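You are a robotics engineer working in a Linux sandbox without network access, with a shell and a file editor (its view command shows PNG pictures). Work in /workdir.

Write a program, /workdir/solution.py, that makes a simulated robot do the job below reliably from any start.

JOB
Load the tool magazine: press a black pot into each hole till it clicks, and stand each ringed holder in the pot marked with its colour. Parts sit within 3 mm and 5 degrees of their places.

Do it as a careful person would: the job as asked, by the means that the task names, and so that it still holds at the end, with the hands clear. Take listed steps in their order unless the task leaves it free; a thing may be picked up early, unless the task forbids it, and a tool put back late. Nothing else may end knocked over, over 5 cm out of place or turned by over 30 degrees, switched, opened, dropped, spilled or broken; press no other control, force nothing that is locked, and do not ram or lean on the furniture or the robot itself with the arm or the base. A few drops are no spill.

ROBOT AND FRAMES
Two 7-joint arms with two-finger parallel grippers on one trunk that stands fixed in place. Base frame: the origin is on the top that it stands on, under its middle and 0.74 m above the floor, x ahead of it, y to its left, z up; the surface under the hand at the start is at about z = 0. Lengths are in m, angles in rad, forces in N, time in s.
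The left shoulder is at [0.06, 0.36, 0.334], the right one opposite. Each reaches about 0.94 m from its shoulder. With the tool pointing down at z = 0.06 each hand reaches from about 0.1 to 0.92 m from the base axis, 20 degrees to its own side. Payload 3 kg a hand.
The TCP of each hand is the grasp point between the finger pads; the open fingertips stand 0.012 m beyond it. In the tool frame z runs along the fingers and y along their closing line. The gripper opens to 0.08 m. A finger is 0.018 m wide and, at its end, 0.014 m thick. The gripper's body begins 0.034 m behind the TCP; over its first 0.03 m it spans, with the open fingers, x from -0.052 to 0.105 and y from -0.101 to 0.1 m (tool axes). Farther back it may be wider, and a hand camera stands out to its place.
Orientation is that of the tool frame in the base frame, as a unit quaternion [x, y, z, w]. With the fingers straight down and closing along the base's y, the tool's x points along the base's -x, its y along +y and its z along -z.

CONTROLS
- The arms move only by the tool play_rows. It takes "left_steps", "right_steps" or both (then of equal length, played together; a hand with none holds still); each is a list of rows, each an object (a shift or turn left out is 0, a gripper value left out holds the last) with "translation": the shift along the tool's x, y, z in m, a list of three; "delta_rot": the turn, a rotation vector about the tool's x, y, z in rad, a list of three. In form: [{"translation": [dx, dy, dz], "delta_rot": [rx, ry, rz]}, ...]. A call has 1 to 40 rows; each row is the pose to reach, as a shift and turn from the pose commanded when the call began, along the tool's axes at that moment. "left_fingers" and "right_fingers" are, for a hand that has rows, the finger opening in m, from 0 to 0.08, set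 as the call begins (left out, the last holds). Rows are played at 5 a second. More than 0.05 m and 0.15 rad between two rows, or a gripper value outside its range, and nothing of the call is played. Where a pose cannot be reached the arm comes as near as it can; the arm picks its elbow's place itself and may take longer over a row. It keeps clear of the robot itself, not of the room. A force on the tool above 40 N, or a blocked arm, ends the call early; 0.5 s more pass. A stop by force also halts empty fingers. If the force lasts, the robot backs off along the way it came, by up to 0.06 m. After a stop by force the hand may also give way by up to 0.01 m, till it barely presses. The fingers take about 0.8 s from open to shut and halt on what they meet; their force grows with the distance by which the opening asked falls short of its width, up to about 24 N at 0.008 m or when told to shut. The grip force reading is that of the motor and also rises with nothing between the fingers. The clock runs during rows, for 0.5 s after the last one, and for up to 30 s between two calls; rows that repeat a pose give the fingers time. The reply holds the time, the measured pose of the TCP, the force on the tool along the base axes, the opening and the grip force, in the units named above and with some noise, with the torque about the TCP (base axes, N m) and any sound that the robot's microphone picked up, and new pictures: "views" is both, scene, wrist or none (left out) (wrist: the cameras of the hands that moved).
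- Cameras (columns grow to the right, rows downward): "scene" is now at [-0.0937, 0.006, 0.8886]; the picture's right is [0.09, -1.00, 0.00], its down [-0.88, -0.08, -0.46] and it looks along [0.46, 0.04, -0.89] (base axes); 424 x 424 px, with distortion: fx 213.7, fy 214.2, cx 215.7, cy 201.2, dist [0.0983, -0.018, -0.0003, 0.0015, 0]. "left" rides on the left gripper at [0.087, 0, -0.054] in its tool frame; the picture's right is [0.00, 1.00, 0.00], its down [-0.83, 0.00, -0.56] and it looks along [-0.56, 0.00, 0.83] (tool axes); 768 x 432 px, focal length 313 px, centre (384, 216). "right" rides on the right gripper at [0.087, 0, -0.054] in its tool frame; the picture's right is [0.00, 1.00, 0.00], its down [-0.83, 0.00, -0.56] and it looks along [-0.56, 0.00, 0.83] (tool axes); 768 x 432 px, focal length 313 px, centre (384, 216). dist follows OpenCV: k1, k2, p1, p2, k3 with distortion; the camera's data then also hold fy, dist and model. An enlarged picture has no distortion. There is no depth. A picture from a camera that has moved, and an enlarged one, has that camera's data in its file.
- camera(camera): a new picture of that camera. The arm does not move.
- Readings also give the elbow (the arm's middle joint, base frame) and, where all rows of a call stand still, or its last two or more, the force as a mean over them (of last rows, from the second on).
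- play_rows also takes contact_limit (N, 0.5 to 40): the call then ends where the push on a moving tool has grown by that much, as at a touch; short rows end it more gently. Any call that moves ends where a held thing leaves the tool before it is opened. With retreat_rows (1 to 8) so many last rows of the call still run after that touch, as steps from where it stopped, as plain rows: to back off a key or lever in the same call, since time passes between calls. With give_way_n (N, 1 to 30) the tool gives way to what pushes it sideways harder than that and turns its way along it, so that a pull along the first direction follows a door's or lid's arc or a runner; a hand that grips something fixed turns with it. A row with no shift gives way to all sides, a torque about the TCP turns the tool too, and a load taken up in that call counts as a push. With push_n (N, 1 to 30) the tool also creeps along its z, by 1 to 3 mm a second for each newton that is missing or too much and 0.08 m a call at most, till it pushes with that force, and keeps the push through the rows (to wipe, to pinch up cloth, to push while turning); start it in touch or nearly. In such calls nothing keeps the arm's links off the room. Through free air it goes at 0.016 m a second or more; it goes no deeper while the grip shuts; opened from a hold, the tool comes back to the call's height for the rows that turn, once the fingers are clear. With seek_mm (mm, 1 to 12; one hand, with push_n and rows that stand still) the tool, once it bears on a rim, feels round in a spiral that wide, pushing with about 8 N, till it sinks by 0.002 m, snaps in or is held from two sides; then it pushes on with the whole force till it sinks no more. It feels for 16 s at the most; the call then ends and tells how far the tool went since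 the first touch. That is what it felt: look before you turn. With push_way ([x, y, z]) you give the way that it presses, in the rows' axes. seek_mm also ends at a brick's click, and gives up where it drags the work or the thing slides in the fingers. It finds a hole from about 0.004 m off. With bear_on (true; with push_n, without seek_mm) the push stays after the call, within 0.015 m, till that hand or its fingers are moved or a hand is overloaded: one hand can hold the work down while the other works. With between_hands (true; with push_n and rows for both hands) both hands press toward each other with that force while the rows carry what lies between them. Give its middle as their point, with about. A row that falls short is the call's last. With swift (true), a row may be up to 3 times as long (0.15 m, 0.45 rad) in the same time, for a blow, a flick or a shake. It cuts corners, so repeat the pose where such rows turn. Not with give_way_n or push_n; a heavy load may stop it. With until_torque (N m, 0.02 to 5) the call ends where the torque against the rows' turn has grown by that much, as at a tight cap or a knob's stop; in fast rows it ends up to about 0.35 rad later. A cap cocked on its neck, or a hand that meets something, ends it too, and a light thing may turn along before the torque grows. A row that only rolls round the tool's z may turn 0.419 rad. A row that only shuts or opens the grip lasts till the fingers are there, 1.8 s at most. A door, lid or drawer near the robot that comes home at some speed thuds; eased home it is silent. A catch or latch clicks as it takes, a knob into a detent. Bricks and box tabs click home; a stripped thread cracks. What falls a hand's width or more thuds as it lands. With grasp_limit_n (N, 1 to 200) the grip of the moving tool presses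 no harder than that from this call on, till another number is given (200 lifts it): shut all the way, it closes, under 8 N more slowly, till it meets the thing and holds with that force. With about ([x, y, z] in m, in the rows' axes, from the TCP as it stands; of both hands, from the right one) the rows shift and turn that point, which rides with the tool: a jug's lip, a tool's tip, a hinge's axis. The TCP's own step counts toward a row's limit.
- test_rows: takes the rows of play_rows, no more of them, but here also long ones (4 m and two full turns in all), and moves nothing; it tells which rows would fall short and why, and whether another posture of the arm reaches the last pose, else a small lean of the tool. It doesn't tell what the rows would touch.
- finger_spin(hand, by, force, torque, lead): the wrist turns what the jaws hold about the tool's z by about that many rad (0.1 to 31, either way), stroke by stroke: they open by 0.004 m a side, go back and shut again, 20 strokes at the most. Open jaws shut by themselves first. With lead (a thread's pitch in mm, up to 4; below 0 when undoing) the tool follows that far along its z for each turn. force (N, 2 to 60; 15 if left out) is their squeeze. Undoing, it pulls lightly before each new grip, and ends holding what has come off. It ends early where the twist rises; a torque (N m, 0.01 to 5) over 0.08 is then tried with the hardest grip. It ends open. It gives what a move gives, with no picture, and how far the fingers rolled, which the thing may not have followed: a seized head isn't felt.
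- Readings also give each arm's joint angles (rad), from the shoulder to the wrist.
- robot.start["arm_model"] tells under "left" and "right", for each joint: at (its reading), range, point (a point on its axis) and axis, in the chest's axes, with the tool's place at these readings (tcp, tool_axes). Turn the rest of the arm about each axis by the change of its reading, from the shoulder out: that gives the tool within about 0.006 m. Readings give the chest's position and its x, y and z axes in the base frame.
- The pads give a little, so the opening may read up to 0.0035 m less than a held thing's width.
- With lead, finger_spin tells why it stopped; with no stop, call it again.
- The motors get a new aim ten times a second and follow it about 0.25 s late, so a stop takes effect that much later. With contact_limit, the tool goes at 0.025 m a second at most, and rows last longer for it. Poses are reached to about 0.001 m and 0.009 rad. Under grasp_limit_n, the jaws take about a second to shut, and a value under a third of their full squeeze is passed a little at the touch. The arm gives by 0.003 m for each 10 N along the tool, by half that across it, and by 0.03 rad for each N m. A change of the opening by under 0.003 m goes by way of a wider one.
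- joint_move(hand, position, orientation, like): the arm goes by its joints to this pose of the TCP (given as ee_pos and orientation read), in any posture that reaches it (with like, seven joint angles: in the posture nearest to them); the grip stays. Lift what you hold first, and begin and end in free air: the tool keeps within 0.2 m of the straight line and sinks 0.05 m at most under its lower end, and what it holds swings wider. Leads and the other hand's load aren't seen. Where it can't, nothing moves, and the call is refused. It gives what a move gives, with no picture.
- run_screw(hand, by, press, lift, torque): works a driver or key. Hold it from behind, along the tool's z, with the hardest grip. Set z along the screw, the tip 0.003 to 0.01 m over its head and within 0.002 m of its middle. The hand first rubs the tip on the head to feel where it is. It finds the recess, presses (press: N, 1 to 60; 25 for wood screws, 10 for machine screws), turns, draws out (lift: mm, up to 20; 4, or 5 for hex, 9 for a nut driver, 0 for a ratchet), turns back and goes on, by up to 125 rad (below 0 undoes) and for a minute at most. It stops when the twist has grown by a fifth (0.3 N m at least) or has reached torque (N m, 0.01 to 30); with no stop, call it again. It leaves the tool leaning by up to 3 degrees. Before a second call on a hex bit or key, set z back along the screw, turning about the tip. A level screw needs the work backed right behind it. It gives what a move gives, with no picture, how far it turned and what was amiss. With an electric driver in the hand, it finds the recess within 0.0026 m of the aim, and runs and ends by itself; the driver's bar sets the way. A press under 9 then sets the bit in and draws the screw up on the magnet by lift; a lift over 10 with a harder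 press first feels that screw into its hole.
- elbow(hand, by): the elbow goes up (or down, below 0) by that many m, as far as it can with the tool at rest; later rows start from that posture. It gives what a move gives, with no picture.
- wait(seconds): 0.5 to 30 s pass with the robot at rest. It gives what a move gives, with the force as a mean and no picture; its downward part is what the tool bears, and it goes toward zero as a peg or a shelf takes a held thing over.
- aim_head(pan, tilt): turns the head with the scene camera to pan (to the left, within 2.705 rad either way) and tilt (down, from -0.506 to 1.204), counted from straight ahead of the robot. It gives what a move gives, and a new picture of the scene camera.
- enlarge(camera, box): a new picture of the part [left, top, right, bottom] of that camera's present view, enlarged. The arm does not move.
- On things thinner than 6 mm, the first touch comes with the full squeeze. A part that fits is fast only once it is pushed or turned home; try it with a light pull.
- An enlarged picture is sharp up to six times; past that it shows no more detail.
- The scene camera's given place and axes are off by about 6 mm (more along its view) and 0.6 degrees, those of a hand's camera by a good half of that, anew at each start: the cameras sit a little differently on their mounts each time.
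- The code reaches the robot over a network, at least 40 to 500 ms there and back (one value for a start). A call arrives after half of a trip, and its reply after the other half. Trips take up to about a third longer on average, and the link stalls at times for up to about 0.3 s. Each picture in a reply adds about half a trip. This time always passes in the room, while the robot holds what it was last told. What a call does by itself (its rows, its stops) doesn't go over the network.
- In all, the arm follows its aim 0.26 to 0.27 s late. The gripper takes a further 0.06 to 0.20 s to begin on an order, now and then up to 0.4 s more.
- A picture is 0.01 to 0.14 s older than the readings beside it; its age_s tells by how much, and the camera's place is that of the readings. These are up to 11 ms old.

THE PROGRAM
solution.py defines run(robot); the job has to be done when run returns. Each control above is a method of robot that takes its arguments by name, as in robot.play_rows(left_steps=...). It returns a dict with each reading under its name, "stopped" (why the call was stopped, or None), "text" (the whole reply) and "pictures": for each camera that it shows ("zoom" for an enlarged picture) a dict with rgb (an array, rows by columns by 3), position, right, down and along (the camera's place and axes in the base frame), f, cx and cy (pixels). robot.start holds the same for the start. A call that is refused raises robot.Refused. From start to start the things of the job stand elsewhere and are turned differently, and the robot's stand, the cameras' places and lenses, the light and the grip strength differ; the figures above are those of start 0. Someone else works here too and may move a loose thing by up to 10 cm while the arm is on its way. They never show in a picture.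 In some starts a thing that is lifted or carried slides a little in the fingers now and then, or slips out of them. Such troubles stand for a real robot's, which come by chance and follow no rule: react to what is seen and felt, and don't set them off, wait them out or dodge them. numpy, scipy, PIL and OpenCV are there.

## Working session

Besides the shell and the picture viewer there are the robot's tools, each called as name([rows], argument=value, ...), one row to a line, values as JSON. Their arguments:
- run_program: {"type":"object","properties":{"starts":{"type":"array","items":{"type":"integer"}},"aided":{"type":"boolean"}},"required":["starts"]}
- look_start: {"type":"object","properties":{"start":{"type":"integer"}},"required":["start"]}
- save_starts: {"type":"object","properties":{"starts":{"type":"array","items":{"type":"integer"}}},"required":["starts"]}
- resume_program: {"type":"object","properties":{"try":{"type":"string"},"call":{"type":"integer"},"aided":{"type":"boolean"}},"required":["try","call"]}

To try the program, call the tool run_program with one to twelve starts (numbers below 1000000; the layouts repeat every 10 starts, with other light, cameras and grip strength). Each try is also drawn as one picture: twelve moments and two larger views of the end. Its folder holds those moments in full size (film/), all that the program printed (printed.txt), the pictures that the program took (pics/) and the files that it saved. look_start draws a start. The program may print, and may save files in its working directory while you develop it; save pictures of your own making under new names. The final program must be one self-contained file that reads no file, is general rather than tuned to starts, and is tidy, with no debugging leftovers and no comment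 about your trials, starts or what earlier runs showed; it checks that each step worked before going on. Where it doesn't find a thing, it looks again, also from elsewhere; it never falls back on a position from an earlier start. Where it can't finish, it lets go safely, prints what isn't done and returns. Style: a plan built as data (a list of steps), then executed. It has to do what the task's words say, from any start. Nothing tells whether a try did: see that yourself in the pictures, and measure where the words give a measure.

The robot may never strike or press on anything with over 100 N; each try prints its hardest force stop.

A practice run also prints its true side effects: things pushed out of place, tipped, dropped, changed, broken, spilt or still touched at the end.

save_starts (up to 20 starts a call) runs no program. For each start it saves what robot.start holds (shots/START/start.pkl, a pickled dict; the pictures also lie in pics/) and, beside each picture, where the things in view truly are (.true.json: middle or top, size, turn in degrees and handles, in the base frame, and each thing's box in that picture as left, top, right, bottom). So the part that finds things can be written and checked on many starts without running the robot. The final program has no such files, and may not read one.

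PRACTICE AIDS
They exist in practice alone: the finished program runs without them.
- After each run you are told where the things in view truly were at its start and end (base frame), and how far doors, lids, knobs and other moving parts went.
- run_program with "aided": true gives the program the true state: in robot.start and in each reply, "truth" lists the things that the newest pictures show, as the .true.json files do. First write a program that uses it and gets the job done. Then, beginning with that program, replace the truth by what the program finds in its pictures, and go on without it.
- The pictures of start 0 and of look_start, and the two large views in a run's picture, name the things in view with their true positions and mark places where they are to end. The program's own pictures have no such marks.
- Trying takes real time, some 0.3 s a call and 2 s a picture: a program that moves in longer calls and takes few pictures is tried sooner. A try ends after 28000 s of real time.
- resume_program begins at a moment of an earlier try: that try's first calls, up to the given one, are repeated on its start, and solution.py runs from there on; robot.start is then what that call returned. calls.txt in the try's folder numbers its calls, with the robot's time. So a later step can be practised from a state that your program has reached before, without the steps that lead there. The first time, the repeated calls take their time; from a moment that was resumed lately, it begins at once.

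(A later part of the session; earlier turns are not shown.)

```bash
cd /workdir; cat src/g_job.py; cat hooks.py
```

```text
# ---------------------------------------------------------------------------- the job

# (x, y toward the arm's own side, lean) of the hand for pictures of its half of the table
SURVEY = ((0.40, 0.47, CAMERA_LEAN), (0.65, 0.47, 0.3), (0.65, 0.14, 0.3), (0.46, 0.20, CAMERA_LEAN))
WIDER_SURVEY = ((0.52, 0.02, CAMERA_LEAN), (0.56, 0.34, CAMERA_LEAN), (0.54, 0.56, CAMERA_LEAN),
                (0.30, 0.56, 0.75), (0.34, 0.36, 0.75))
# (heading, lean, distance) of the hand for pictures of the magazine
ROUND_THE_MAGAZINE = ((0.0, 0.55, 0.33), (-0.9, 0.0, 0.3), (1.3, 0.3, 0.3), (2.6, 0.0, 0.3))
TRIES = 8

Step = namedtuple("Step", "words shape hole side")


class Blocked(Trouble):
    """A step cannot be begun as things are; it may be possible after another."""


class Job:
    """Carries out a plan."""

    def __init__(self, robot, plan):
        self.robot, self.plan, self.scene = robot, plan, Scene()
        self.arms = {side: Arm(robot, side) for side in ("left", "right")}
        self.overviews = {}
        self.tries = Counter()
        self.surveys = 0

    # ---- getting about

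    def travel(self, arm, goal, fingers=None):
        opening = arm.opening if fingers is None else max(fingers, arm.opening)
        route = plan_route(arm, goal, opening, self.scene.obstacles())
        arm.way_out = UP
        arm.move(*route, fingers=fingers, step=0.03 if arm.load else 0.045)

    def rise(self, arm):
        """Back out from among the things, as far as the arm reaches."""
        if arm.aim.at[2] < LOOK_HEIGHT - 0.01:
            way = arm.between([arm.aim, backed_off(arm.aim, UP if arm.load else arm.way_out)], 0.01)
            reached = np.flatnonzero(arm.solve(way)[0])
            arm.move(way[reached[-1] if len(reached) else -1], step=0.025)

    def park(self, arm):
        rest = Pose(np.array([0.42, 0.55 * arm.outward, 0.33]), tool_axes(0, 0.3))
        if differs(arm.aim, rest, 0.02, 0.1):
            self.rise(arm)
            self.travel(arm, rest)

    def other(self, arm):
        return next(other for other in self.arms.values() if other is not arm)

    # ---- looking about

    def pictures(self, arm, poses):
        self.park(self.other(arm))
        self.rise(arm)
        views = []
        for pose, gap in zip(poses, arm.gaps(poses, 0.08, self.scene.obstacles(), arm.load)):
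            if gap > GOOD_GAP:
                self.travel(arm, pose, None if arm.load else 0.08)
                views.append(arm.look())
                if arm.load:
                    views[-1].hide(arm.load.carried_to(arm.pose))
        return views

    def table_pictures(self, arm, spots):
        """Pictures from above, each time from somewhat different places."""
        self.surveys += 1
        shift = 0.02 * level(2.4 * self.surveys) + [0, 0.05, 0]
        return self.pictures(arm, [Pose(shift + [x, y * arm.outward, 0.31], tool_axes(0, lean)) for x, y, lean in spots])

    def magazine_pictures(self, arm):
        poses = []
        for heading, lean, distance in ROUND_THE_MAGAZINE:
            axes = tool_axes(-arm.outward * heading, lean)
            poses.append(Pose(self.scene.magazine.centre - axes @ (CAMERA_AT + distance * CAMERA_ALONG), axes))
        return self.pictures(arm, poses)

    def calibrate(self, arm):
        """Find the magazine, and learn from it how the arm's camera sits and shows colours."""
        for spots in (SURVEY, SURVEY + WIDER_SURVEY, SURVEY + WIDER_SURVEY):
            overview = self.overviews[arm.side] = self.table_pictures(arm, spots)
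            self.scene.magazine = next(filter(None, map(spot_magazine, reversed(overview))), self.scene.magazine)
            close = self.magazine_pictures(arm) if self.scene.magazine else []
            spotted = [(view, magazine) for view in close if (magazine := spot_magazine(view))]
            if len(spotted) > 1:
                learn_paints(*zip(*spotted))
                self.scene.magazine, agree, in_sight = fit_magazine(close + overview, spotted[0][1], calibrate=True)
                if agree > 0.7 * in_sight:
                    return
        raise Trouble("the magazine was not found")

    def survey(self, arm):
        """Look for all loose parts, from more and more places while one is missing."""
        views, held = [], [it.load for it in self.arms.values() if it.load]
        for who, spots in product((arm, self.other(arm)), (SURVEY, WIDER_SURVEY)):
            new = self.table_pictures(who, spots)
            if spots is SURVEY:
                self.overviews[who.side] = new
                self.scene.map_table(sum(self.overviews.values(), []))
            views += new if spots is SURVEY else new + self.magazine_pictures(who)
            if not self.scene.update(views, held) or held:
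                break

    def check_surroundings(self, view, target):
        """Make sure that the loose parts in a picture have not been moved."""
        for part in self.scene.loose:
            if part is not target and norm(part.middle - view.at) < 0.38:
                sighting = fit_part([view], part, 0.005, others=self.scene.neighbours(part))
                if sighting.seen > 45 and sighting.sureness < 0.4:
                    raise Trouble(f"a {part.shape.name} part is no longer where it was")

    def measure(self, part, views):
        """Measure a loose part anew."""
        scene = self.scene
        sighting = fit_part(views, part, (0.004, 0.004, 0.003), others=scene.neighbours(part))
        latest = fit_part(views[-1:], sighting.part, 0.002, 0.02, scene.neighbours(part))
        scene.loose = [other for other in scene.loose if other is not part]
        if sighting.sureness < 0.42 or latest.sureness < 0.33:
            raise Trouble(f"the {part.shape.name} part is no longer where it was")
        scene.loose.append(squared(sighting.part))
        return scene.loose[-1]

    def measure_load(self, arm):
        """See how the part sits in the fingers; gives the picture."""
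        if arm.opening < 0.004:
            raise Trouble(f"the {arm.load.shape.name} part is not in the fingers")
        view, expected = arm.look(), arm.load.carried_to(arm.pose)
        sighting = fit_part([view], expected, 0.002, 0.02)
        if sighting.sureness < SURE:
            pivot = arm.pose.axes[:, 1]
            guesses = [arm.load.carried_to(Pose(arm.pose.at - drop * UP, turn(angle * pivot) @ arm.pose.axes))
                       for drop, angle in product((0, 0.008), (0, -0.25, 0.25))]
            rough = best_of(fit_part([view], guess, 0.005, 0.1) for guess in guesses)
            slid = fit_part([view], rough.part, 0.003, 0.04)
            sighting = slid if slid.sureness > sighting.sureness + 0.08 else sighting
        if sighting.sureness > 0.33:
            arm.load = sighting.part.seen_from(arm.pose)
        return view

    # ---- handling a part

    def choose(self, step, dearest):
        """Which arm takes which part, and how."""
        seat, own = self.scene.magazine.seated(step.shape, step.hole), self.arms[step.side]
        parts = sorted((part for part in self.scene.loose if part.shape is step.shape), key=lambda it: norm(it.foot - seat.foot))
        for arm, part in product((own, self.other(own))[:1 + (dearest > AWKWARD)], parts):
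            if pick := plan_pick(self.scene, arm, part, step.hole, dearest):
                return arm, part, *pick
        raise Blocked("there is no room for the hand" if parts else "its part was not found")

    def pick(self, step, dearest):
        """Take up a part for the step; gives the arm that holds it."""
        arm, planned, grip, stance = self.choose(step, dearest)
        load = held_with(step.shape, grip)
        self.park(self.other(arm))
        self.travel(arm, backed_off(stance.pose, stance.way_out), grip.width + FINGER_ROOM)
        arm.way_out, part, views = stance.way_out, planned, [arm.look()]
        if self.tries[step] < 2:
            self.check_surroundings(views[0], part)
        for out in (0.06, 0.008, 0.0):
            part = self.measure(part, views)
            pose = pose_holding(load, part, stance.pose.axes)
            if differs(pose, stance.pose, 0.007, 0.07):
                raise Trouble(f"the {part.shape.name} part is not quite where it was thought to be")
            if out > 0.02:
                arm.move(shifted(pose, out * stance.way_out), step=0.03)
            elif arm.feel(shifted(pose, out * stance.way_out), 4.0, 0.005) and norm(arm.pose.at - pose.at) > 0.003:
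                raise Trouble("the hand touched something on its way to the part")
            if out:
                views.append(arm.look())
        arm.set_fingers(0.0)
        if not grip.width - 0.007 < arm.opening < grip.width + 0.004:
            arm.set_fingers(grip.width + FINGER_ROOM)
            raise Trouble(f"the fingers did not close on the {part.shape.name} part")
        self.scene.loose.pop()
        held = part.seen_from(arm.pose)
        arm.load = held._replace(foot=held.foot * (1, 0, 1), axis=unit(held.axis * (1, 0, 1)))
        freed = shifted(arm.aim, plan_lift(self.scene, part))
        arm.move(freed, shifted(freed, UP * max(CARRY_HEIGHT - part.skin()[:, 2].min(), HOVER)), step=0.02)
        self.measure_load(arm)
        return arm

    def line_up(self, arm, place):
        """Hold the load exactly over its place; gives the pose in which it would be there."""
        for _ in range(4):
            view, goal = self.measure_load(arm), place.part
            if place.hole is not None:
                if not self.scene.refit_magazine([view], [arm.load.carried_to(arm.pose)]):
                    raise Trouble("the magazine is no longer where it was")
                goal = self.scene.magazine.seated(goal.shape, place.hole)
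            pose = pose_holding(arm.load, goal, arm.pose.axes)
            over = shifted(pose, HOVER * UP)
            if differs(over, arm.pose, 0.015, 0.1):
                raise Trouble(f"the {goal.shape.name} part has shifted in the fingers")
            close = not differs(over, arm.pose, 0.003, 0.03)
            arm.settle(over)
            if close:
                return pose
        raise Trouble("the part could not be lined up")

    def set_in(self, arm, place, pose):
        """Lower the load by feel until it is home; a pot is pressed till it clicks."""
        def clicked():
            return [sound for sound in arm.heard if sound in ("snap", "pop")][-1:] == ["snap"]

        def short():
            return arm.pose.at[2] - pose.at[2] > (0.006 if clicked() or place.hole is None else 0.004)

        must_click, arm.heard = place.part.shape is POT and place.hole is not None, []
        arm.feel(shifted(pose, -0.006 * UP), 5.0 if must_click else 3.5)
        if short() and place.hole is not None:
            arm.play([arm.aim] * 2, push_n=10, seek_mm=4, push_way=(-UP @ arm.aim.axes).tolist())
            arm.aim = arm.pose
        if must_click and not clicked() and not short():
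            arm.feel(shifted(arm.aim, -0.008 * UP), 10.0, 0.001)
        if short() or (must_click and not clicked()):
            raise Trouble(f"the {place.part.shape.name} part did not go home")

    def let_go(self, arm):
        if arm.force[2] > 3:
            arm.play([shifted(arm.aim, UP * (arm.force[2] - 2) * 0.0003)])
        part, arm.load = arm.load.carried_to(arm.pose), None
        self.scene.loose.append(part)
        arm.set_fingers(arm.opening + FINGER_ROOM - 0.002)
        self.rise(arm)
        return part

    def put(self, arm, step):
        """Put the load in its seat, or else where it can be taken up better."""
        scene, carried = self.scene, arm.load.carried_to(arm.pose)
        place, options = deliveries(scene, arm, carried, step.hole, [(arm.load, arm.opening)], scene.obstacles())
        if not place:
            raise Trouble("there is no room to put the part down")
        heading = arm.attitude(arm.aim)[2]
        stance = min(options[0], key=lambda it: it.cost + 0.4 * abs(it.heading - heading))
        self.travel(arm, shifted(stance.pose, HOVER * UP))
        self.set_in(arm, place, self.line_up(arm, place))
        arm.way_out, arm.heard = stance.way_out, []
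        part = self.let_go(arm)
        part = self.measure(part, [arm.look()])
        if place.hole == step.hole:
            if "pop" in arm.heard or not is_seated(part, scene.magazine.seated(step.shape, step.hole)):
                raise Trouble(f"the {step.shape.name} part did not stay in its place")
            scene.loose.pop()
            scene.loaded.add((step.shape, step.hole))

    # ---- the plan

    def is_done(self, step):
        return (step.shape, step.hole) in self.scene.loaded

    def attempt(self, step, dearest):
        """Work at a step until it is done, is blocked or has been tried too often."""
        while not self.is_done(step) and self.tries[step] < TRIES:
            try:
                arm = next((arm for arm in self.arms.values() if arm.load), None) or self.pick(step, dearest)
                self.put(arm, step)
            except Blocked as reason:
                print(f"Putting off: {step.words} ({reason}).")
                return
            except Trouble as trouble:
                print(f"Trying again: {step.words} ({trouble}).")
                self.recover()
            self.tries[step] += 1
        self.empty_hands()

    def recover(self):
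        """Get clear, let things come to rest and see where they are now."""
        arm = min(self.arms.values(), key=lambda it: it.aim.at[2])
        for _ in range(3):
            try:
                arm.play([arm.aim] * 5)
                if arm.load and arm.opening < 0.004:
                    arm.load = None
                return self.survey(arm)
            except Trouble as trouble:
                print(f"Looking again ({trouble}).")
        raise Trouble(f"the {arm.side} arm cannot get clear")

    def empty_hands(self):
        for arm in self.arms.values():
            if arm.load:
                arm.feel(shifted(arm.aim, -UP * arm.load.carried_to(arm.pose).skin()[:, 2].min()), 3.5)
                self.let_go(arm)

    def inspect(self):
        """Look at the loaded magazine from all sides; what is not in its place counts as loose again."""
        scene = self.scene
        views = self.magazine_pictures(self.arms["left"])
        scene.refit_magazine(views)
        for shape, hole in [it for it in scene.loaded if it[0] is not POT]:
            seat = scene.magazine.seated(shape, hole)
            sighting = fit_part(views, seat, 0.005, 0.08, scene.neighbours(seat))
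            if sighting.sureness < 0.42 or not is_seated(sighting.part, seat):
                scene.loaded.remove((shape, hole))
                scene.loose.append(sighting.part)

    def open_steps(self):
        return [step for step in self.plan if not self.is_done(step) and self.tries[step] < TRIES
                and (step.shape is POT or (POT, step.hole) in self.scene.loaded)]

    def advance(self):
        """Do the first step of the plan that can be done; tells whether there was one."""
        for dearest in (AWKWARD, np.inf):
            for step in self.open_steps():
                self.attempt(step, dearest)
                if self.is_done(step):
                    return True
            if self.open_steps() and dearest == AWKWARD:
                self.survey(self.arms[self.open_steps()[0].side])
        return False

    def execute(self):
        for arm in self.arms.values():
            self.calibrate(arm)
        overviews = sum(self.overviews.values(), [])
        self.scene.map_table(overviews)
        if self.scene.update(overviews, []):
            self.survey(self.arms["right"])
        for _ in range(3):
            while self.advance():
                pass
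            before = len(self.scene.loaded)
            self.inspect()
            if len(self.scene.loaded) == before:
                break

    def finish(self):
        self.empty_hands()
        for arm in self.arms.values():
            self.park(arm)


def is_seated(part, seat):
    offset = part.middle - seat.middle
    return norm(offset[:2]) < 0.003 and abs(offset[2]) < 0.005 and part.tilt < np.radians(5)


def build_plan():
    pots = [Step(f"press a pot into the {colour} hole till it clicks", POT, hole, "right")
            for hole, colour in enumerate(COLOURS)]
    holders = [Step(f"stand the {colour}-ringed holder in its pot", HOLDERS[colour], hole, "left")
               for hole, colour in enumerate(COLOURS)]
    return pots + holders


def run(robot):
    plan = build_plan()
    job = Job(robot, plan)
    for stage in (job.execute, job.finish):
        try:
            stage()
        except Trouble as trouble:
            print(f"Stopping: {trouble}.")
    undone = [step.words for step in plan if not job.is_done(step)]
    print("Not done: " + "; ".join(undone) + "." if undone else "The magazine is loaded.")


import pickle, time, builtins
_log=open('log.txt','w')
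def print(*a,**k):
    builtins.print(f'#{SPY.n if SPY else 0} t{SPY.t if SPY else 0}',*a,file=_log,flush=True)
    if a and isinstance(a[0],str) and a[0][:1].isupper() and not a[0].isupper(): builtins.print(a[0][-110:])
SPY=None
np.set_printoptions(suppress=True,linewidth=200)
class Spy:
    def __init__(s,r): s.r=r; s.start=r.start; s.Refused=r.Refused; s.truth=r.start.get('truth'); s.n=0; s.t=0; s.off=None; s.job=None
    def nearest(s,part):
        if not s.truth: return None
        T=[(i,t) for i,t in enumerate(s.truth) if part.shape.name in t['name'].replace('-',' ').split()]
        if not T: return None
        i,t=min(T,key=lambda x:norm(part.point(x[1]['size'][2]/2)-x[1]['centre']))
        return i if part.shape is not POT or norm(part.point(.013)-t['centre'])<.03 else None
    def err(s,part):
        i=s.nearest(part)
        if i is None: return ''
        t=s.truth[i]; return f"err {((part.point(t['size'][2]/2)-t['centre'])*1000).round(1)} tilt {np.degrees(part.tilt):.1f}/{t['tilt']}"
    def play_rows(s,**k):
        side='left' if 'left_steps' in k else 'right'; arm=s.job.arms[side]
        held=s.nearest(arm.load.carried_to(arm.pose)) if arm.load else None
        if held is None: s.off=None
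        r=s.r.play_rows(**k); s.n+=1; s.t=r['time']; old=s.truth; s.truth=r.get('truth')
        P=Pose(np.array(r[side+'_ee_pos']),Rotation.from_quat(r[side+'_orientation']).as_matrix())
        if old and len(old)==len(s.truth):
          for i,(a,b) in enumerate(zip(old,s.truth)):
            if i==held:
                off=(np.array(b['centre'])-P.at)@P.axes
                if s.off is not None and norm(off-s.off)>0.002: print('SLID',b['name'],np.round((off-s.off)*1000),b['centre'],'tilt',b['tilt'],'op',r[side+'_opening'],'tcp',P.at.round(3))
                s.off=off
            elif norm(np.array(a['centre'])-b['centre'])>0.003: print('MOVED',b['name'],a['centre'],b['centre'],b['tilt'],'tcp',P.at.round(3))
        if r.get('heard') or r['stopped'] or 'push_n' in k: print('   ',r.get('heard'),(r['stopped'] or '')[:60],'seek'*('push_n' in k),'F',r[side+'_force'],'tcp',P.at.round(4))
        return r
    def camera(s,camera):
        r=s.r.camera(camera=camera); s.n+=1; arm=s.job.arms[camera]
        d=dict(r['pictures'][camera]); d['truth']=r.get('truth'); d['pose']=tuple(arm.pose); d['opening']=arm.opening; d['side']=camera
        d['held']=arm.load and (arm.load.shape.name,arm.load.foot,arm.load.axis); c=arm.camera; d['cam']=(c.mount,c.paints,c.dim_white)
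        S=s.job.scene; d['mag']=S.magazine and tuple(S.magazine); d['loose']=[(p.shape.name,p.foot,p.axis) for p in S.loose]; d['loaded']=[(a.name,b) for a,b in S.loaded]
        cv2.imwrite(f'{s.n:04d}.png',d.pop('rgb')[...,::-1]); pickle.dump(d,open(f'{s.n:04d}.pkl','wb'))
        return r
def _wrap(cls,name,after):
    f=getattr(cls,name)
    def g(self,*a,**k):
        t=time.time(); r=f(self,*a,**k); after(self,r,a,time.time()-t); return r
    setattr(cls,name,g)
_last=[]
_fit=fit_part
def fit_part(*a,**k):
    r=_fit(*a,**k); _last[:]=(_last+[round(float(r.sureness),2)])[-2:]; return r
_wrap(Job,'__init__',lambda j,r,a,t: setattr(SPY,'job',j))
_wrap(Job,'choose',lambda j,r,a,t: print('CHOOSE',a[0].shape.name,a[0].hole,r[0].side,r[1].foot.round(3),'tilt',round(np.degrees(r[1].tilt)),'lean',round(np.degrees(r[2].lean)),'h',round(r[2].height,3),'head',round(r[3].heading,2),'cost',round(r[3].cost,1),f'{t:.1f}s'))
_wrap(Job,'measure',lambda j,r,a,t: print('   measure',r.foot.round(4),_last,SPY.err(r)))
_wrap(Job,'measure_load',lambda j,r,a,t: print('   load',(a[0].load.foot*1000).round(1),a[0].load.axis.round(3),_last[-1],'op',a[0].opening,SPY.err(a[0].load.carried_to(a[0].pose))))
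_wrap(Job,'line_up',lambda j,r,a,t: print('   lined',a[1].hole,a[1].part.foot.round(3),'tcp',r.at.round(4),'off',((a[0].pose.at-r.at)*1000).round(1),'q',np.round(a[0].reply[a[0].side+'_joint angles'],2)))
def _dump(s,r,a,t):
    print('UPDATE missing',[x.name for x in r],len(a[0]),'views',f'{t:.1f}s',[(p.shape.name,p.foot.round(3).tolist(),round(np.degrees(p.tilt))) for p in s.loose if p.tilt>0.1 or p.foot[2]>.012])
    pickle.dump((tuple(s.magazine),s.board and tuple(s.board),s.bare,s.edge,s.fixtures,[(p.shape.name,p.foot,p.axis) for p in s.loose],[(a.name,b) for a,b in s.loaded]),open(f'scene{SPY.n:04d}.pk','wb'))
_wrap(Scene,'update',_dump)
_run=run
def run(robot):
    global SPY
    SPY=Spy(robot); _run(SPY)
```

```bash
cd /workdir; cat src/e_scene.py src/f_plan.py
```

```text
# ---------------------------------------------------------------------------- what is on the table

BOARD_WIDTH, BOARD_DEPTH, BOARD_HEIGHT = 0.42, 0.152, 0.263
RACK_HEIGHT, CLUTTER_HEIGHT = 0.022, 0.04


def find_board(pale):
    """The middle of the instruction board's foot and its axes, from a map of pale colours."""
    best, best_score = None, 0.3
    cells = np.moveaxis(np.mgrid[-25:26, -62:63], 0, -1) * CELL
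    for heading in np.linspace(-0.3, 0.3, 21):
        ahead, aside = np.moveaxis(cells @ turn(UP * heading)[:2, :2], -1, 0)
        foot = (ahead < 0) & (ahead > -0.02) & (np.abs(aside) < BOARD_WIDTH / 2)
        beside = (np.abs(ahead) < 0.02) & (np.abs(aside) < BOARD_WIDTH / 2 + 0.03) & ~foot
        score = zone_mean(pale, foot) - 1.5 * zone_mean(pale, beside)
        if score.max() > best_score:
            best, best_score = Pose(table_grid(0.0).reshape(-1, 3)[score.argmax()], turn(UP * heading)), score.max()
    return best


class Scene:
    """Where everything is believed to be."""

    def __init__(self):
        self.magazine = self.board = None
        self.bare = self.edge = None  # how much bare table there is round each cell; the table's outline
        self.fixtures = np.zeros((0, 3))  # points on the board, the rack and whatever else is in the way
        self.loose = []
        self.loaded = set()  # (shape, hole) of what is in its place

    def parts(self, without=None):
        return [part for part in self.loose if part is not without] + [self.magazine.seated(*it) for it in self.loaded]

    def neighbours(self, part):
        return [other for other in self.parts() if 0.03 < norm((other.middle - part.middle)[:2]) < 0.2]

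    def obstacles(self, without=None):
        magazine = [self.magazine.skin()] if self.magazine else []
        return np.vstack([self.fixtures, *magazine, *(part.skin() for part in self.parts(without))])

    def map_table(self, views):
        """Find the bare table, the instruction board and the large coloured things that stand about."""
        flats, grid = [view.flattened(0.003) for view in views], table_grid(0.0)
        round_magazine = np.abs(norm(grid - self.magazine.centre) - 0.22) < 0.06
        table_hues = {}
        for camera in {flat.camera for flat in flats}:
            hues = tint(np.vstack([flat.colours[round_magazine[flat.seen]] for flat in flats if flat.camera is camera]),
                        camera.dim_white)[0]
            table_hues[camera] = np.median(hues[norm(hues) > 0.04], axis=0)

        def bare(rgb, camera):
            return hue_likeness(tint(rgb, camera.dim_white)[0], table_hues[camera], 0.45)

        def coloured(rgb, camera):
            return ramp(norm(tint(rgb, camera.dim_white)[0]), 0.05, 0.07) * (1 - bare(rgb, camera))

        def blue(rgb, camera):
            return coloured(rgb, camera) * (tint(rgb, camera.dim_white)[0].argmax(-1) == 2)

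        def pale(rgb, camera):
            hue, light = tint(rgb, camera.paints[-1])
            return ramp(light, 0.5, 0.65) * ramp(norm(hue), 0.1, 0.07) * (1 - bare(rgb, camera))

        def patches(rating):
            found = (consensus(flats, rating) > 0.35).astype(np.uint8)
            found = cv2.morphologyEx(found, cv2.MORPH_OPEN, disc_kernel(0.01))
            _, labels, stats, _ = cv2.connectedComponentsWithStats(found)
            large = ((stats[labels, cv2.CC_STAT_AREA] * CELL ** 2 > 0.005) & (found > 0)).astype(np.uint8)
            return cv2.morphologyEx(large, cv2.MORPH_CLOSE, disc_kernel(0.03)) > 0

        self.bare = cv2.distanceTransform(cv2.medianBlur((consensus(flats, bare) > 0.15).astype(np.uint8), 5),
                                          cv2.DIST_L2, 3) * CELL
        self.edge = cv2.convexHull(grid[self.bare > 0.015][:, :2].astype(np.float32))
        rack, clutter = patches(blue), patches(lambda rgb, camera: coloured(rgb, camera) - blue(rgb, camera))
        heights = np.where(rack, RACK_HEIGHT, CLUTTER_HEIGHT * clutter)
        tops = (grid + heights[..., None] * UP)[::2, ::2]
        self.fixtures, self.board = tops[tops[..., 2] > 0], find_board(consensus(flats, pale))
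        if self.board:
            face = [(-BOARD_DEPTH * up, BOARD_WIDTH * aside, BOARD_HEIGHT * up)
                    for up, aside in product(np.linspace(0, 1, 20), np.linspace(-0.52, 0.52, 28))]
            self.fixtures = np.vstack([self.fixtures, self.board.at + np.array(face) @ self.board.axes.T])

    def may_hold(self, spot, shape):
        """Whether a patch of the shape's colour is on the table, and is no mark on the magazine or the board."""
        if cv2.pointPolygonTest(self.edge, spot[:2], True) < -0.04:
            return False
        if self.board:
            ahead, aside, up = (spot - self.board.at) @ self.board.axes
            if ahead < -up * BOARD_DEPTH / BOARD_HEIGHT + 0.005 and abs(aside) < BOARD_WIDTH / 2:
                return False
        offset = spot - self.magazine.centre
        if norm(offset[:2]) < DISC_RADIUS and offset[2] < 0.01:
            return False
        if shape is POT:
            return True
        hole = COLOURS.index(shape.name)
        marks = np.array([self.magazine.dots()[hole], self.magazine.spots(MARK_INSIDE + 0.005)[hole]])
        return norm(marks - spot).min() > 0.016

    def free_spots(self, arm, near, room):
        """A few bare places well within the arm's reach with so much room round them, the nearest first."""
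        spots = table_grid(0.0)[self.bare > room]
        spots = spots[np.abs(norm((spots - arm.shoulder)[:, :2]) - 0.5) < 0.14]
        for part in self.loose:
            if norm(part.middle - near) > 0.001:
                spots = spots[part.distance(spots + 0.03 * UP) > room]
        chosen = []
        while len(spots) and len(chosen) < 4:
            chosen.append(spots[norm(spots - near).argmin()])
            spots = spots[norm(spots - chosen[-1]) > 0.06]
        return chosen

    def refit_magazine(self, views, also=()):
        """Measure the magazine where it was last seen; tells whether it is still there."""
        magazine, agree, in_sight = fit_magazine(views, self.magazine, [*self.parts(), *also])
        if agree < 0.3 * in_sight - 3:
            return False
        if agree > 25:
            self.magazine = magazine._replace(centre=np.r_[magazine.centre[:2], DISC_TOP])
        return True

    def update(self, views, held):
        """Bring the loose parts up to date with the pictures; gives the shapes that are still missing."""
        if not self.refit_magazine(views):
            self.magazine = next(filter(None, map(spot_magazine, reversed(views))), self.magazine)
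            self.refit_magazine(views)
        sightings = [fit_part(views, part, 0.003, others=self.neighbours(part)) for part in self.loose]
        self.loose = [part if seen < 50 else now for part, (now, sureness, seen) in zip(self.loose, sightings)
                      if seen < 50 or sureness > LIKELY]
        self.loose += find_parts(views, self.missing(held), self.parts(), self.may_hold)
        self.loose = [squared(part) for part in self.loose]
        return self.missing(held)

    def missing(self, held):
        wanted = Counter([POT] * len(COLOURS) + list(HOLDERS.values()))
        return list((wanted - Counter(part.shape for part in self.parts() + held)).elements())


def squared(part):
    """A part that seems to stand is taken to stand quite upright."""
    return resting(part.shape, part.middle, UP) if part.tilt < 0.1 else part


# ---------------------------------------------------------------------------- planning moves

LOOK_HEIGHT = 0.2  # of the hand, when it looks at a part and when it travels empty
CARRY_HEIGHT = 0.072  # of a carried part's lowest point, where nothing is in its way
HOVER = 0.034  # of a part over its place, before it is set in
FINGER_ROOM = 0.016  # how much wider than a part the fingers open
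LEAST_GAP, GOOD_GAP = 0.003, 0.015

# way_out: the direction in which the hand comes and goes.
Stance = namedtuple("Stance", "pose way_out heading cost")
# hole: None on the table; onward: the grips, one of which must be possible there to get the part further.
Place = namedtuple("Place", "part hole onward")


def held_with(shape, grip):
    """The part in the tool frame."""
    axis = np.array([np.sin(grip.lean), 0.0, -np.cos(grip.lean)])
    return Part(shape, PAD_AHEAD * UP - grip.height * axis, axis)


def pose_holding(load, part, like):
    """The tool's pose that puts its load where the part is, turned as little as possible from these axes."""
    axes = turn(swing(like @ load.axis, part.axis)) @ like
    return Pose(part.foot - axes @ load.foot, axes)


def backed_off(pose, way_out):
    return shifted(pose, way_out * max(LOOK_HEIGHT - pose.at[2], 0) / way_out[2])


def stances(arm, load, part, opening, points):
    """All ways for the open hand to come to the part, hold it like this load and leave."""
    first = pose_holding(load, part, TOOL_DOWN).axes
    poses = [pose_holding(load, part, spin @ first) for spin in turn(np.outer(around(36), part.axis))]
    ways = [unit(part.axis * max(part.axis[2], 0) - 0.35 * pose.axes[:, 2]) for pose in poses]
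    options = [(pose, way, GOOD_GAP) for pose, way in zip(poses, ways) if way[2] > 0.6]
    if part.tilt < 0.1 and load.axis[2] < -0.9:
        points = points[points[:, 2] > poses[0].at[2] - 0.0135]
    for stage in (lambda pose, way: pose, backed_off, lambda pose, way: shifted(pose, CARRY_HEIGHT * UP),
                  *(lambda pose, way, out=out: shifted(pose, out * way) for out in (0.015, 0.035, 0.06, 0.09))):
        if options:
            gaps = arm.gaps([stage(pose, way) for pose, way, _ in options], opening, points)
            options = [(pose, way, min(gap, least)) for (pose, way, least), gap in zip(options, gaps) if gap > LEAST_GAP]
    return [Stance(pose, way, arm.attitude(pose)[2], GOOD_GAP / gap - 1 + 3 * abs(pose.axes[2, 1]))
            for pose, way, gap in options]


def grip_stances(arm, part, grip, points):
    return stances(arm, held_with(part.shape, grip), part, grip.width + FINGER_ROOM, points)


def places(scene, arm, part, hole, points):
    """Where a part may be put, the best first: its seat, or else somewhere to take it up in a better grip."""
    shape, seat = part.shape, scene.magazine.seated(part.shape, hole)
    yield Place(seat, hole, None)
    final = [grip for grip in shape.grips if seats_with(held_with(shape, grip)) and grip_stances(arm, seat, grip, points)]
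    for other in range(len(COLOURS)) if final and shape is not POT else ():
        spare = scene.magazine.seated(shape, other)
        others = [it for it in scene.parts() if it.shape is not POT]
        if other != hole and (POT, other) in scene.loaded and not is_taken(spare.middle, others, 0.025):
            yield Place(spare, other, final)
    for spot in scene.free_spots(arm, part.middle, 0.04) if final else ():
        yield Place(Part(shape, spot, UP), None, final)
    righting = [grip for grip in shape.grips if 0.7 < grip.lean < 1.3 and grip.cost < AWKWARD]
    for spot in scene.free_spots(arm, part.middle, 0.075) if final and part.tilt > 0.5 else ():
        for heading in around(4) + arm.bearing(spot):
            yield Place(resting(shape, spot, unit(level(heading) - UP * (0.17 if shape is POT else 0))), None, righting)


def seats_with(load):
    """Whether the fingers are far enough up a part for it to go home."""
    fingertips = np.array([[-0.009, 0, 0.012], [0.009, 0, 0.012]])
    return load.axis[2] < -0.1 and ((fingertips - load.foot) @ load.axis).min() > load.shape.sections[0][1] + 0.001


def deliveries(scene, arm, part, hole, loads, points):
    """The best place that the part can be put in as one of the loads, and the stances there for each load."""
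    for place in places(scene, arm, part, hole, points):
        options = [stances(arm, load, place.part, width + FINGER_ROOM, points)
                   if place.hole is None or seats_with(load) else [] for load, width in loads]
        if any(options) and (place.onward is None or any(grip_stances(arm, place.part, grip, points) for grip in place.onward)):
            return place, options
    return None, []


def plan_pick(scene, arm, part, hole, dearest):
    """The best grip and stance for taking up a part that is to go into the hole, or None."""
    points = scene.obstacles(without=part)
    picks = {grip: grip_stances(arm, part, grip, points) for grip in part.shape.grips if grip.cost < dearest}
    grips = [grip for grip in picks if picks[grip]]
    if not grips:
        return None
    _, puts = deliveries(scene, arm, part, hole, [(held_with(part.shape, grip), grip.width) for grip in grips], points)
    heading = arm.attitude(arm.aim)[2]
    options = [(grip.cost + pick.cost + put.cost + 0.4 * abs(put.heading - pick.heading) + 0.1 * abs(pick.heading - heading),
                grip, pick) for grip, choices in zip(grips, puts) for pick, put in product(picks[grip], choices)]
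    return min(options, key=lambda option: option[0])[1:] if options else None


def plan_lift(scene, part):
    """The shortest sideways shift after which the part can be lifted past what overhangs it."""
    points = np.vstack([scene.magazine.skin(), *(other.skin() for other in scene.neighbours(part))])
    points = points[norm((points - part.middle)[:, :2]) < 0.15]
    if part.foot[2] < DISC_UNDERSIDE - 0.004 and len(points):
        for length, heading in [(0, 0.0), *product((0.015, 0.03, 0.05), around(12))]:
            slide = length * level(heading) + 0.001 * UP
            way = [slide / 2, *(slide + rise * UP for rise in np.arange(0, CARRY_HEIGHT, 0.006))]
            if min(part.distance(points - shift).min() for shift in way) > -0.003:
                return slide
    return np.zeros(3)


def plan_route(arm, goal, opening, points):
    """The shortest of some routes to the goal that stays in reach and clear of everything."""
    start, routes = arm.aim, []
    lowest = max(start.at[2], goal.at[2])
    for z in (lowest, *(z for z in (lowest + 0.03, lowest + 0.07, lowest + 0.115, 0.3) if lowest < z <= 0.3)):
        first, last = at_height(start, z), at_height(goal, z)
        line = arm.between([first, last], 0.02)
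        middle, aside = line[len(line) // 2], unit(np.cross(UP, last.at - first.at))
        home = np.array([0.52, 0.22 * arm.outward, z])
        detours = [[], *([shifted(middle, by * aside)] for by in (-0.06, 0.06, -0.13, 0.13)),
                   *([Pose(at, start.axes), Pose(at, goal.axes)] for at in (middle.at, first.at, last.at, home))]
        for detour in detours:
            route = [start, first, *detour, last, goal]
            length = norm(np.diff(stacked(route)[0], axis=0)).sum()
            routes.append((length + 0.03 * len(detour) + 2 * z, route))
    routes.sort(key=lambda option: option[0])
    for margin, (_, route) in product((0.012, 0.004), routes):
        gaps = arm.gaps([start, *arm.between(route, 0.015, 0.1)], opening, points, arm.load)
        easing = 0.001 * (np.arange(len(gaps)) - 2)
        wanted = np.minimum(margin, np.minimum(max(gaps[0], 0.002) + easing, gaps[-1] + easing[::-1]))
        coming_into_reach = np.cumprod(gaps == -1) * (easing < 0.003) > 0
        if gaps[-1] > 0 and ((gaps >= wanted) | coming_into_reach).all():
            return [pose for before, pose in zip(route, route[1:-1]) if differs(pose, before) and differs(pose, goal)] + [goal]
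    raise Trouble(f"there is no clear way for the {arm.side} arm")


def differs(pose, other, by=0.001, turned=0.01):
    return norm(pose.at - other.at) > by or norm(turn_of(pose.axes @ other.axes.T)) > turned
```

```bash
cd /workdir; cat src/c_view.py
```

```text
# ---------------------------------------------------------------------------- pictures

PAINTS = np.array([(205, 50, 45), (85, 205, 190), (240, 215, 40), (130, 60, 165), (55, 160, 65),
                   (240, 130, 35), (45, 80, 195), (235, 165, 190), (225, 222, 216)], np.float32)
DISC_GREY = np.array([0.347, 0.353, 0.372], np.float32)  # against white
CELL = 0.004  # of maps of the table
Flat = namedtuple("Flat", "colours seen camera")  # the colours of those cells that are seen


class Camera:
    """What has been learnt about a hand camera: its mounting error and how it shows the paints."""

    def __init__(self):
        self.mount = np.zeros(7)  # shift, turn and change of focal length
        self.paints = PAINTS
        self.dim_white = PAINTS[-1]  # white as told by a dark grey, which is never overexposed


class View:
    """One picture of a hand camera."""

    def __init__(self, picture, camera, pose, opening):
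        self.rgb, self.camera = picture["rgb"].astype(np.float32), camera
        left, _, right = np.linalg.svd(np.stack([picture[k] for k in ("right", "down", "along")], 1))
        self.given = Pose(np.array(picture["position"], float), left @ right), picture["f"]
        self.centre = np.array([picture["cx"], picture["cy"]]) - 0.5
        self.remount(camera.mount)
        hidden = np.zeros(self.rgb.shape[:2], np.uint8)
        for middle, half in list(zip(*hand_boxes(opening)))[-6:]:
            fill_hull(hidden, self.project(pose.at + (middle + (half + 0.0012) * CORNERS) @ pose.axes.T), 1)
        self.clear = 1 - hidden.astype(np.float32)

    def remount(self, mount):
        (at, axes), focal = self.given
        self.at, self.axes, self.focal = at + axes @ mount[:3], axes @ turn(mount[3:6]), focal * (1 + mount[6])

    def project(self, points):
        local = (points - self.at) @ self.axes
        return np.clip(self.centre + self.focal * local[..., :2] / np.maximum(local[..., 2:], 0.005), -9e3, 9e3)

    def ray(self, pixel):
        return unit(self.axes @ np.r_[(np.asarray(pixel) - self.centre) / self.focal, 1])

    def on_level(self, pixel, z):
        ray = self.ray(pixel)
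        return self.at + ray * (z - self.at[2]) / min(ray[2], -0.05)

    def scale(self, point):
        """Pixels for a metre at this point."""
        return self.focal / np.maximum((point - self.at) @ self.axes[:, 2], 0.02)

    def shows(self, points):
        return sample(self.clear, self.project(points)) > 0.99

    def flattened(self, z):
        """The picture laid out on the table grid at a height."""
        pixels = self.project(table_grid(z))
        seen = sample(self.clear, pixels) > 0.99
        return Flat(sample(cv2.GaussianBlur(self.rgb, (0, 0), 0.8), pixels)[seen], seen, self.camera)

    def hide(self, part):
        for rims in section_rims(part):
            fill_hull(self.clear, self.project(rims), 0)


def fill_hull(image, pixels, value):
    cv2.fillConvexPoly(image, cv2.convexHull(np.round(pixels * 8).astype(np.int32)), value, shift=3)


def sample(image, pixels):
    """The image's values at these pixels; 0 outside it."""
    grid = np.asarray(pixels, np.float32)
    if not grid.size:
        return np.zeros(pixels.shape[:-1] + image.shape[2:], np.float32)
    grid = grid if grid.ndim == 3 else grid.reshape(1, -1, 2)
    return cv2.remap(image, grid, None, cv2.INTER_LINEAR).reshape(pixels.shape[:-1] + image.shape[2:])


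def table_grid(z, cell=CELL):
    """Points on a level plane over all that the arms can reach; rows run along x, columns along y."""
    x, y = np.meshgrid(np.arange(0.08, 0.86, cell), np.arange(-0.70, 0.80, cell), indexing="ij")
    return np.stack([x, y, np.full_like(x, z)], -1)


def ramp(value, zero, one):
    return np.clip((value - zero) / (one - zero), 0, 1)


def tint(rgb, white):
    """A colour's offset from grey, whatever its brightness, and its brightness against white."""
    balanced = rgb / white + np.float32(0.03)
    return balanced / balanced.sum(-1, keepdims=True) - np.float32(1 / 3), balanced.max(-1)


def hue_likeness(hue, paint, faintest):
    """From 0 to 1, how much hues are that of a paint, at no less than a share of its strength."""
    strength = hue @ paint / (paint @ paint)
    off_hue = norm(hue - strength[..., None] * paint) / (0.03 + np.maximum(strength, 0) * norm(paint))
    return ramp(strength, faintest, faintest + 0.2) * ramp(off_hue, 0.32, 0.22)


def likeness(rgb, shape, camera):
    """From 0 to 1, how much colours look like a pot, or like the paint of this holder's ring."""
    if shape is POT:
        hue, light = tint(rgb, camera.dim_white)
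        return ramp(light, 0.9, 0.2) * ramp(norm(hue), 0.06, 0.035)
    hue, light = tint(rgb, camera.paints[-1])
    if shape.name == "white":
        return ramp(light, 0.42, 0.8) * ramp(np.minimum(norm(hue), norm(tint(rgb, camera.dim_white)[0])), 0.045, 0.03)
    paint, paint_light = tint(camera.paints[COLOURS.index(shape.name)], camera.paints[-1])
    pale_enough = ramp(norm(hue), 0.19, 0.15) if shape.name == "pink" else 1.0
    return hue_likeness(hue, paint, 0.55) * pale_enough * ramp(light / paint_light, 0.35, 0.5)


class Scan:
    """The edges on short lines across a picture: for each half pixel, where exactly one is and how strong.

    rating(slope, inside, outside) rates a place from the change of colour and the colours on both sides.
    """

    def __init__(self, view, pixels, normals, reach, rating):
        steps = np.arange(-np.ceil(reach) - 2.5, np.ceil(reach) + 2.6, 0.5)
        lines = pixels[:, None] + steps[:, None] * normals[:, None]
        aside = normals[:, None, ::-1] * (1, -1)
        colours = sum(sample(view.rgb, lines + k * aside) for k in (-1, 0, 1)) / 3
        slope = 2 * gaussian_filter1d(colours, 1.8, axis=1, order=1)
        clear, size = sample(view.clear, lines) > 0.99, norm(slope)
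        before, here, after = size[:, 4:-6], size[:, 5:-5], size[:, 6:-4]
        crest = (here >= before) & (here > after) & clear[:, :-10] & clear[:, 10:]
        self.strengths = crest * rating(slope[:, 5:-5], colours[:, :-10], colours[:, 10:])
        self.offsets = steps[5:-5] + crest * 0.25 * (after - before) / np.maximum(2 * here - before - after, 1e-6)

    def nearest(self, expected, within):
        """On each line, the offset and strength of the best edge near an expected offset."""
        best = (self.strengths * np.exp(-((self.offsets - np.c_[expected]) / within) ** 2)).argmax(1)
        return self.offsets[np.arange(len(best)), best], self.strengths[np.arange(len(best)), best]

    def support(self, expected, within):
        """For rows of expected offsets, how well each is backed by an edge, from 0 to 1."""
        clearness = ramp(self.strengths, 0.4, 2.5).astype(np.float32)
        spread = cv2.blur(cv2.dilate(clearness, np.ones((1, 2 * round(2 * within) + 1))), (2 * round(within) + 1, 1))
        columns = np.round(2 * expected).astype(int) + spread.shape[1] // 2 + 1
        return np.pad(spread, ((0, 0), (1, 1)))[np.arange(len(spread)), np.clip(columns, 0, spread.shape[1] + 1)]


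def edge_normals(view, points, tangents, outward):
    """The pixels of edge points and the unit normals there, turned to the outward side."""
    pixels = view.project(points)
    normals = unit(view.project(points + 1e-4 * tangents) - pixels)[:, ::-1] * (1, -1)
    flip = ((view.project(points + 1e-4 * outward) - pixels) * normals).sum(1) < 0
    return pixels, np.where(flip[:, None], -normals, normals)


def is_hidden(view, points, parts):
    """Which of the points lie behind one of the parts."""
    cover = np.zeros(view.clear.shape, np.uint8)
    for part in parts:
        if (part.middle - view.at) @ view.axes[:, 2] > 0.02:
            for rims in section_rims(part):
                fill_hull(cover, view.project(rims), 255)
    return sample(cv2.dilate(cover, np.ones((5, 5))), view.project(points)) > 0


def section_rims(part):
    """For each section of the part, points on its lower and upper rim."""
    circle = level(around(24)) @ turn(swing(UP, part.axis)).T
    return [np.vstack([part.point(low) + first * circle, part.point(high) + last * circle])
            for low, high, first, last in part.shape.sections]


# ---------------------------------------------------------------------------- finding the magazine

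def spot_magazine(view, cell=0.002):
    """Search a picture for the circle of colour dots; gives the magazine roughly, or None."""
    grid = table_grid(DISC_TOP, cell)
    flat = sample(view.rgb * view.clear[..., None], view.project(grid))
    radius = np.hypot(*np.mgrid[-10:11, -10:11]) * cell

    def mean_and_spread(zone):
        kernel = (zone / zone.sum()).astype(np.float32)
        mean = cv2.filter2D(flat, -1, kernel)
        return mean, np.sqrt(np.maximum(cv2.filter2D(flat ** 2, -1, kernel) - mean ** 2, 0).sum(2))

    inner, inner_spread = mean_and_spread(radius < DOT_RADIUS - 0.004)
    outer, outer_spread = mean_and_spread((radius > DOT_RADIUS + 0.003) & (radius < DOT_RADIUS + 0.007))
    dotness = norm(inner - outer) / (15 + 2 * inner_spread + outer_spread) * (inner.max(2) > outer.max(2))
    peaks = np.argwhere((dotness == cv2.dilate(dotness, np.ones((9, 9)))) & (dotness > 0.7))
    dots, nearby = grid[tuple(peaks.T)], cv2.dilate(dotness, np.ones((3, 3)))
    spacing = 2 * DOT_CIRCLE * np.sin(np.pi / len(COLOURS))
    best, best_score = None, 4.5
    for a, b in product(dots, dots):
        if abs(norm(a - b) - spacing) < 0.005:
            centre = (a + b) / 2 + np.cross(UP, unit(b - a)) * DOT_CIRCLE * np.cos(np.pi / len(COLOURS))
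            found = Magazine(centre, np.arctan2(*(a - centre)[1::-1]))
            score = np.minimum(sample(nearby, ((found.dots() - grid[0, 0]) / cell)[:, 1::-1]), 1.0).sum()
            if score > best_score:
                best, best_score = found, score
    if best is None:
        return None
    hues = tint(sample(inner, ((best.dots() - grid[0, 0]) / cell)[:, 1::-1]), view.camera.paints[-1])[0]
    paints = tint(view.camera.paints, view.camera.paints[-1])[0]
    first = np.argmin([np.minimum(norm(np.roll(hues, -k, 0) - paints), 0.2).sum() for k in range(len(COLOURS))])
    return Magazine(best.centre, wrap(best.heading + around(len(COLOURS))[first]))


def mark_edges():
    """Edge points of the dots and rim marks in the magazine's frame, their outward normals and their colours."""
    spokes, arc = level(around(20)), level(np.linspace(-0.17, 0.17, 6))
    points, normals = [[DOT_CIRCLE, 0, 0] + DOT_RADIUS * spokes, MARK_INSIDE * arc], [spokes, -arc]
    for sign in (-1, 1):
        points.append(np.outer(MARK_INSIDE + np.array([0.0035, 0.005, 0.0065]), level(sign * MARK_ANGLE)))
        normals.append(np.tile(level(sign * (MARK_ANGLE + np.pi / 2)), (3, 1)))
    points, normals = np.vstack(points) + UP * DOT_RISE, np.vstack(normals)
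    turns = turn(around(len(COLOURS))[:, None] * UP)
    return (np.vstack([points @ t.T for t in turns]), np.vstack([normals @ t.T for t in turns]),
            np.repeat(COLOURS, len(points)))


def fit_magazine(views, magazine, parts=(), calibrate=False):
    """Fit the magazine, and with calibrate also the camera's mount, to the edges of its colour marks.

    Gives the magazine, the number of edge points that agree with it and the number that should be in sight.
    """
    camera = views[0].camera
    points, outward, names = mark_edges()
    start = np.r_[magazine.centre, magazine.heading, camera.mount if calibrate else []]
    doubt = np.array([0.02, 0.02, 0.001, 0.1] + calibrate * ([0.004] * 3 + [0.008] * 3 + [0.005]))
    state = start

    def errors(state):
        placed, rows = state[:3] + points @ turn(UP * state[3]).T, []
        for view, chosen, found, normals in matches:
            if calibrate:
                view.remount(state[4:])
            rows.append(((view.project(placed[chosen]) - found) * normals).sum(1))
        return np.concatenate([*rows, (state - start) / doubt])

    for reach in (0.008, 0.004, 0.002):
        axes, matches, in_sight = turn(UP * state[3]), [], 0
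        placed, out = state[:3] + points @ axes.T, outward @ axes.T
        for view in views:
            pixels, normals = edge_normals(view, placed, np.cross(UP, out), out)
            wide = np.abs(((view.project(placed - 0.008 * out) - pixels) * normals).sum(1)) > 4
            seen = wide & view.shows(placed + 0.004 * out) & view.shows(placed - 0.004 * out)
            seen &= ~is_hidden(view, placed, parts)
            in_sight += seen.sum()
            for name in np.unique(names[seen]):
                chosen = np.flatnonzero(seen & (names == name))
                width = max(2.5, reach * view.scale(placed[chosen[0]]))
                scan = Scan(view, pixels[chosen], normals[chosen], width, paint_edge(HOLDERS[name], camera))
                offsets, strengths = scan.nearest(0, width)
                found, good = pixels[chosen] + offsets[:, None] * normals[chosen], strengths > 0.7
                matches.append((view, chosen[good], found[good], normals[chosen[good]]))
        fit = least_squares(errors, state, loss="soft_l1", f_scale=0.5, x_scale=1e-3, max_nfev=15)
        state = fit.x
    agree = (np.abs(errors(state)[:-len(state)]) < 1.5).sum()
    if calibrate:
        camera.mount = state[4:]
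    return Magazine(state[:3], state[3]), agree, in_sight


def paint_edge(shape, camera):
    """Rates edges that have this holder's paint on their inner side only."""
    return lambda slope, inside, outside: (norm(slope) / 3 * likeness(inside, shape, camera)
                                           * (1 - 0.9 * likeness(outside, shape, camera)))


def learn_paints(views, magazines):
    """Note how the camera shows the magazine's dots and its disc."""
    def colours(spots):
        inside = 0.005 * level(around(8))
        return np.median(np.hstack([sample(view.rgb, view.project(spots(magazine)[:, None] + inside))
                                    for view, magazine in zip(views, magazines)]), axis=1)

    camera = views[0].camera
    white = np.median(colours(Magazine.webs), axis=0) / DISC_GREY
    camera.paints, camera.dim_white = colours(Magazine.dots), white * min(1.0, 255 / white.max())
```

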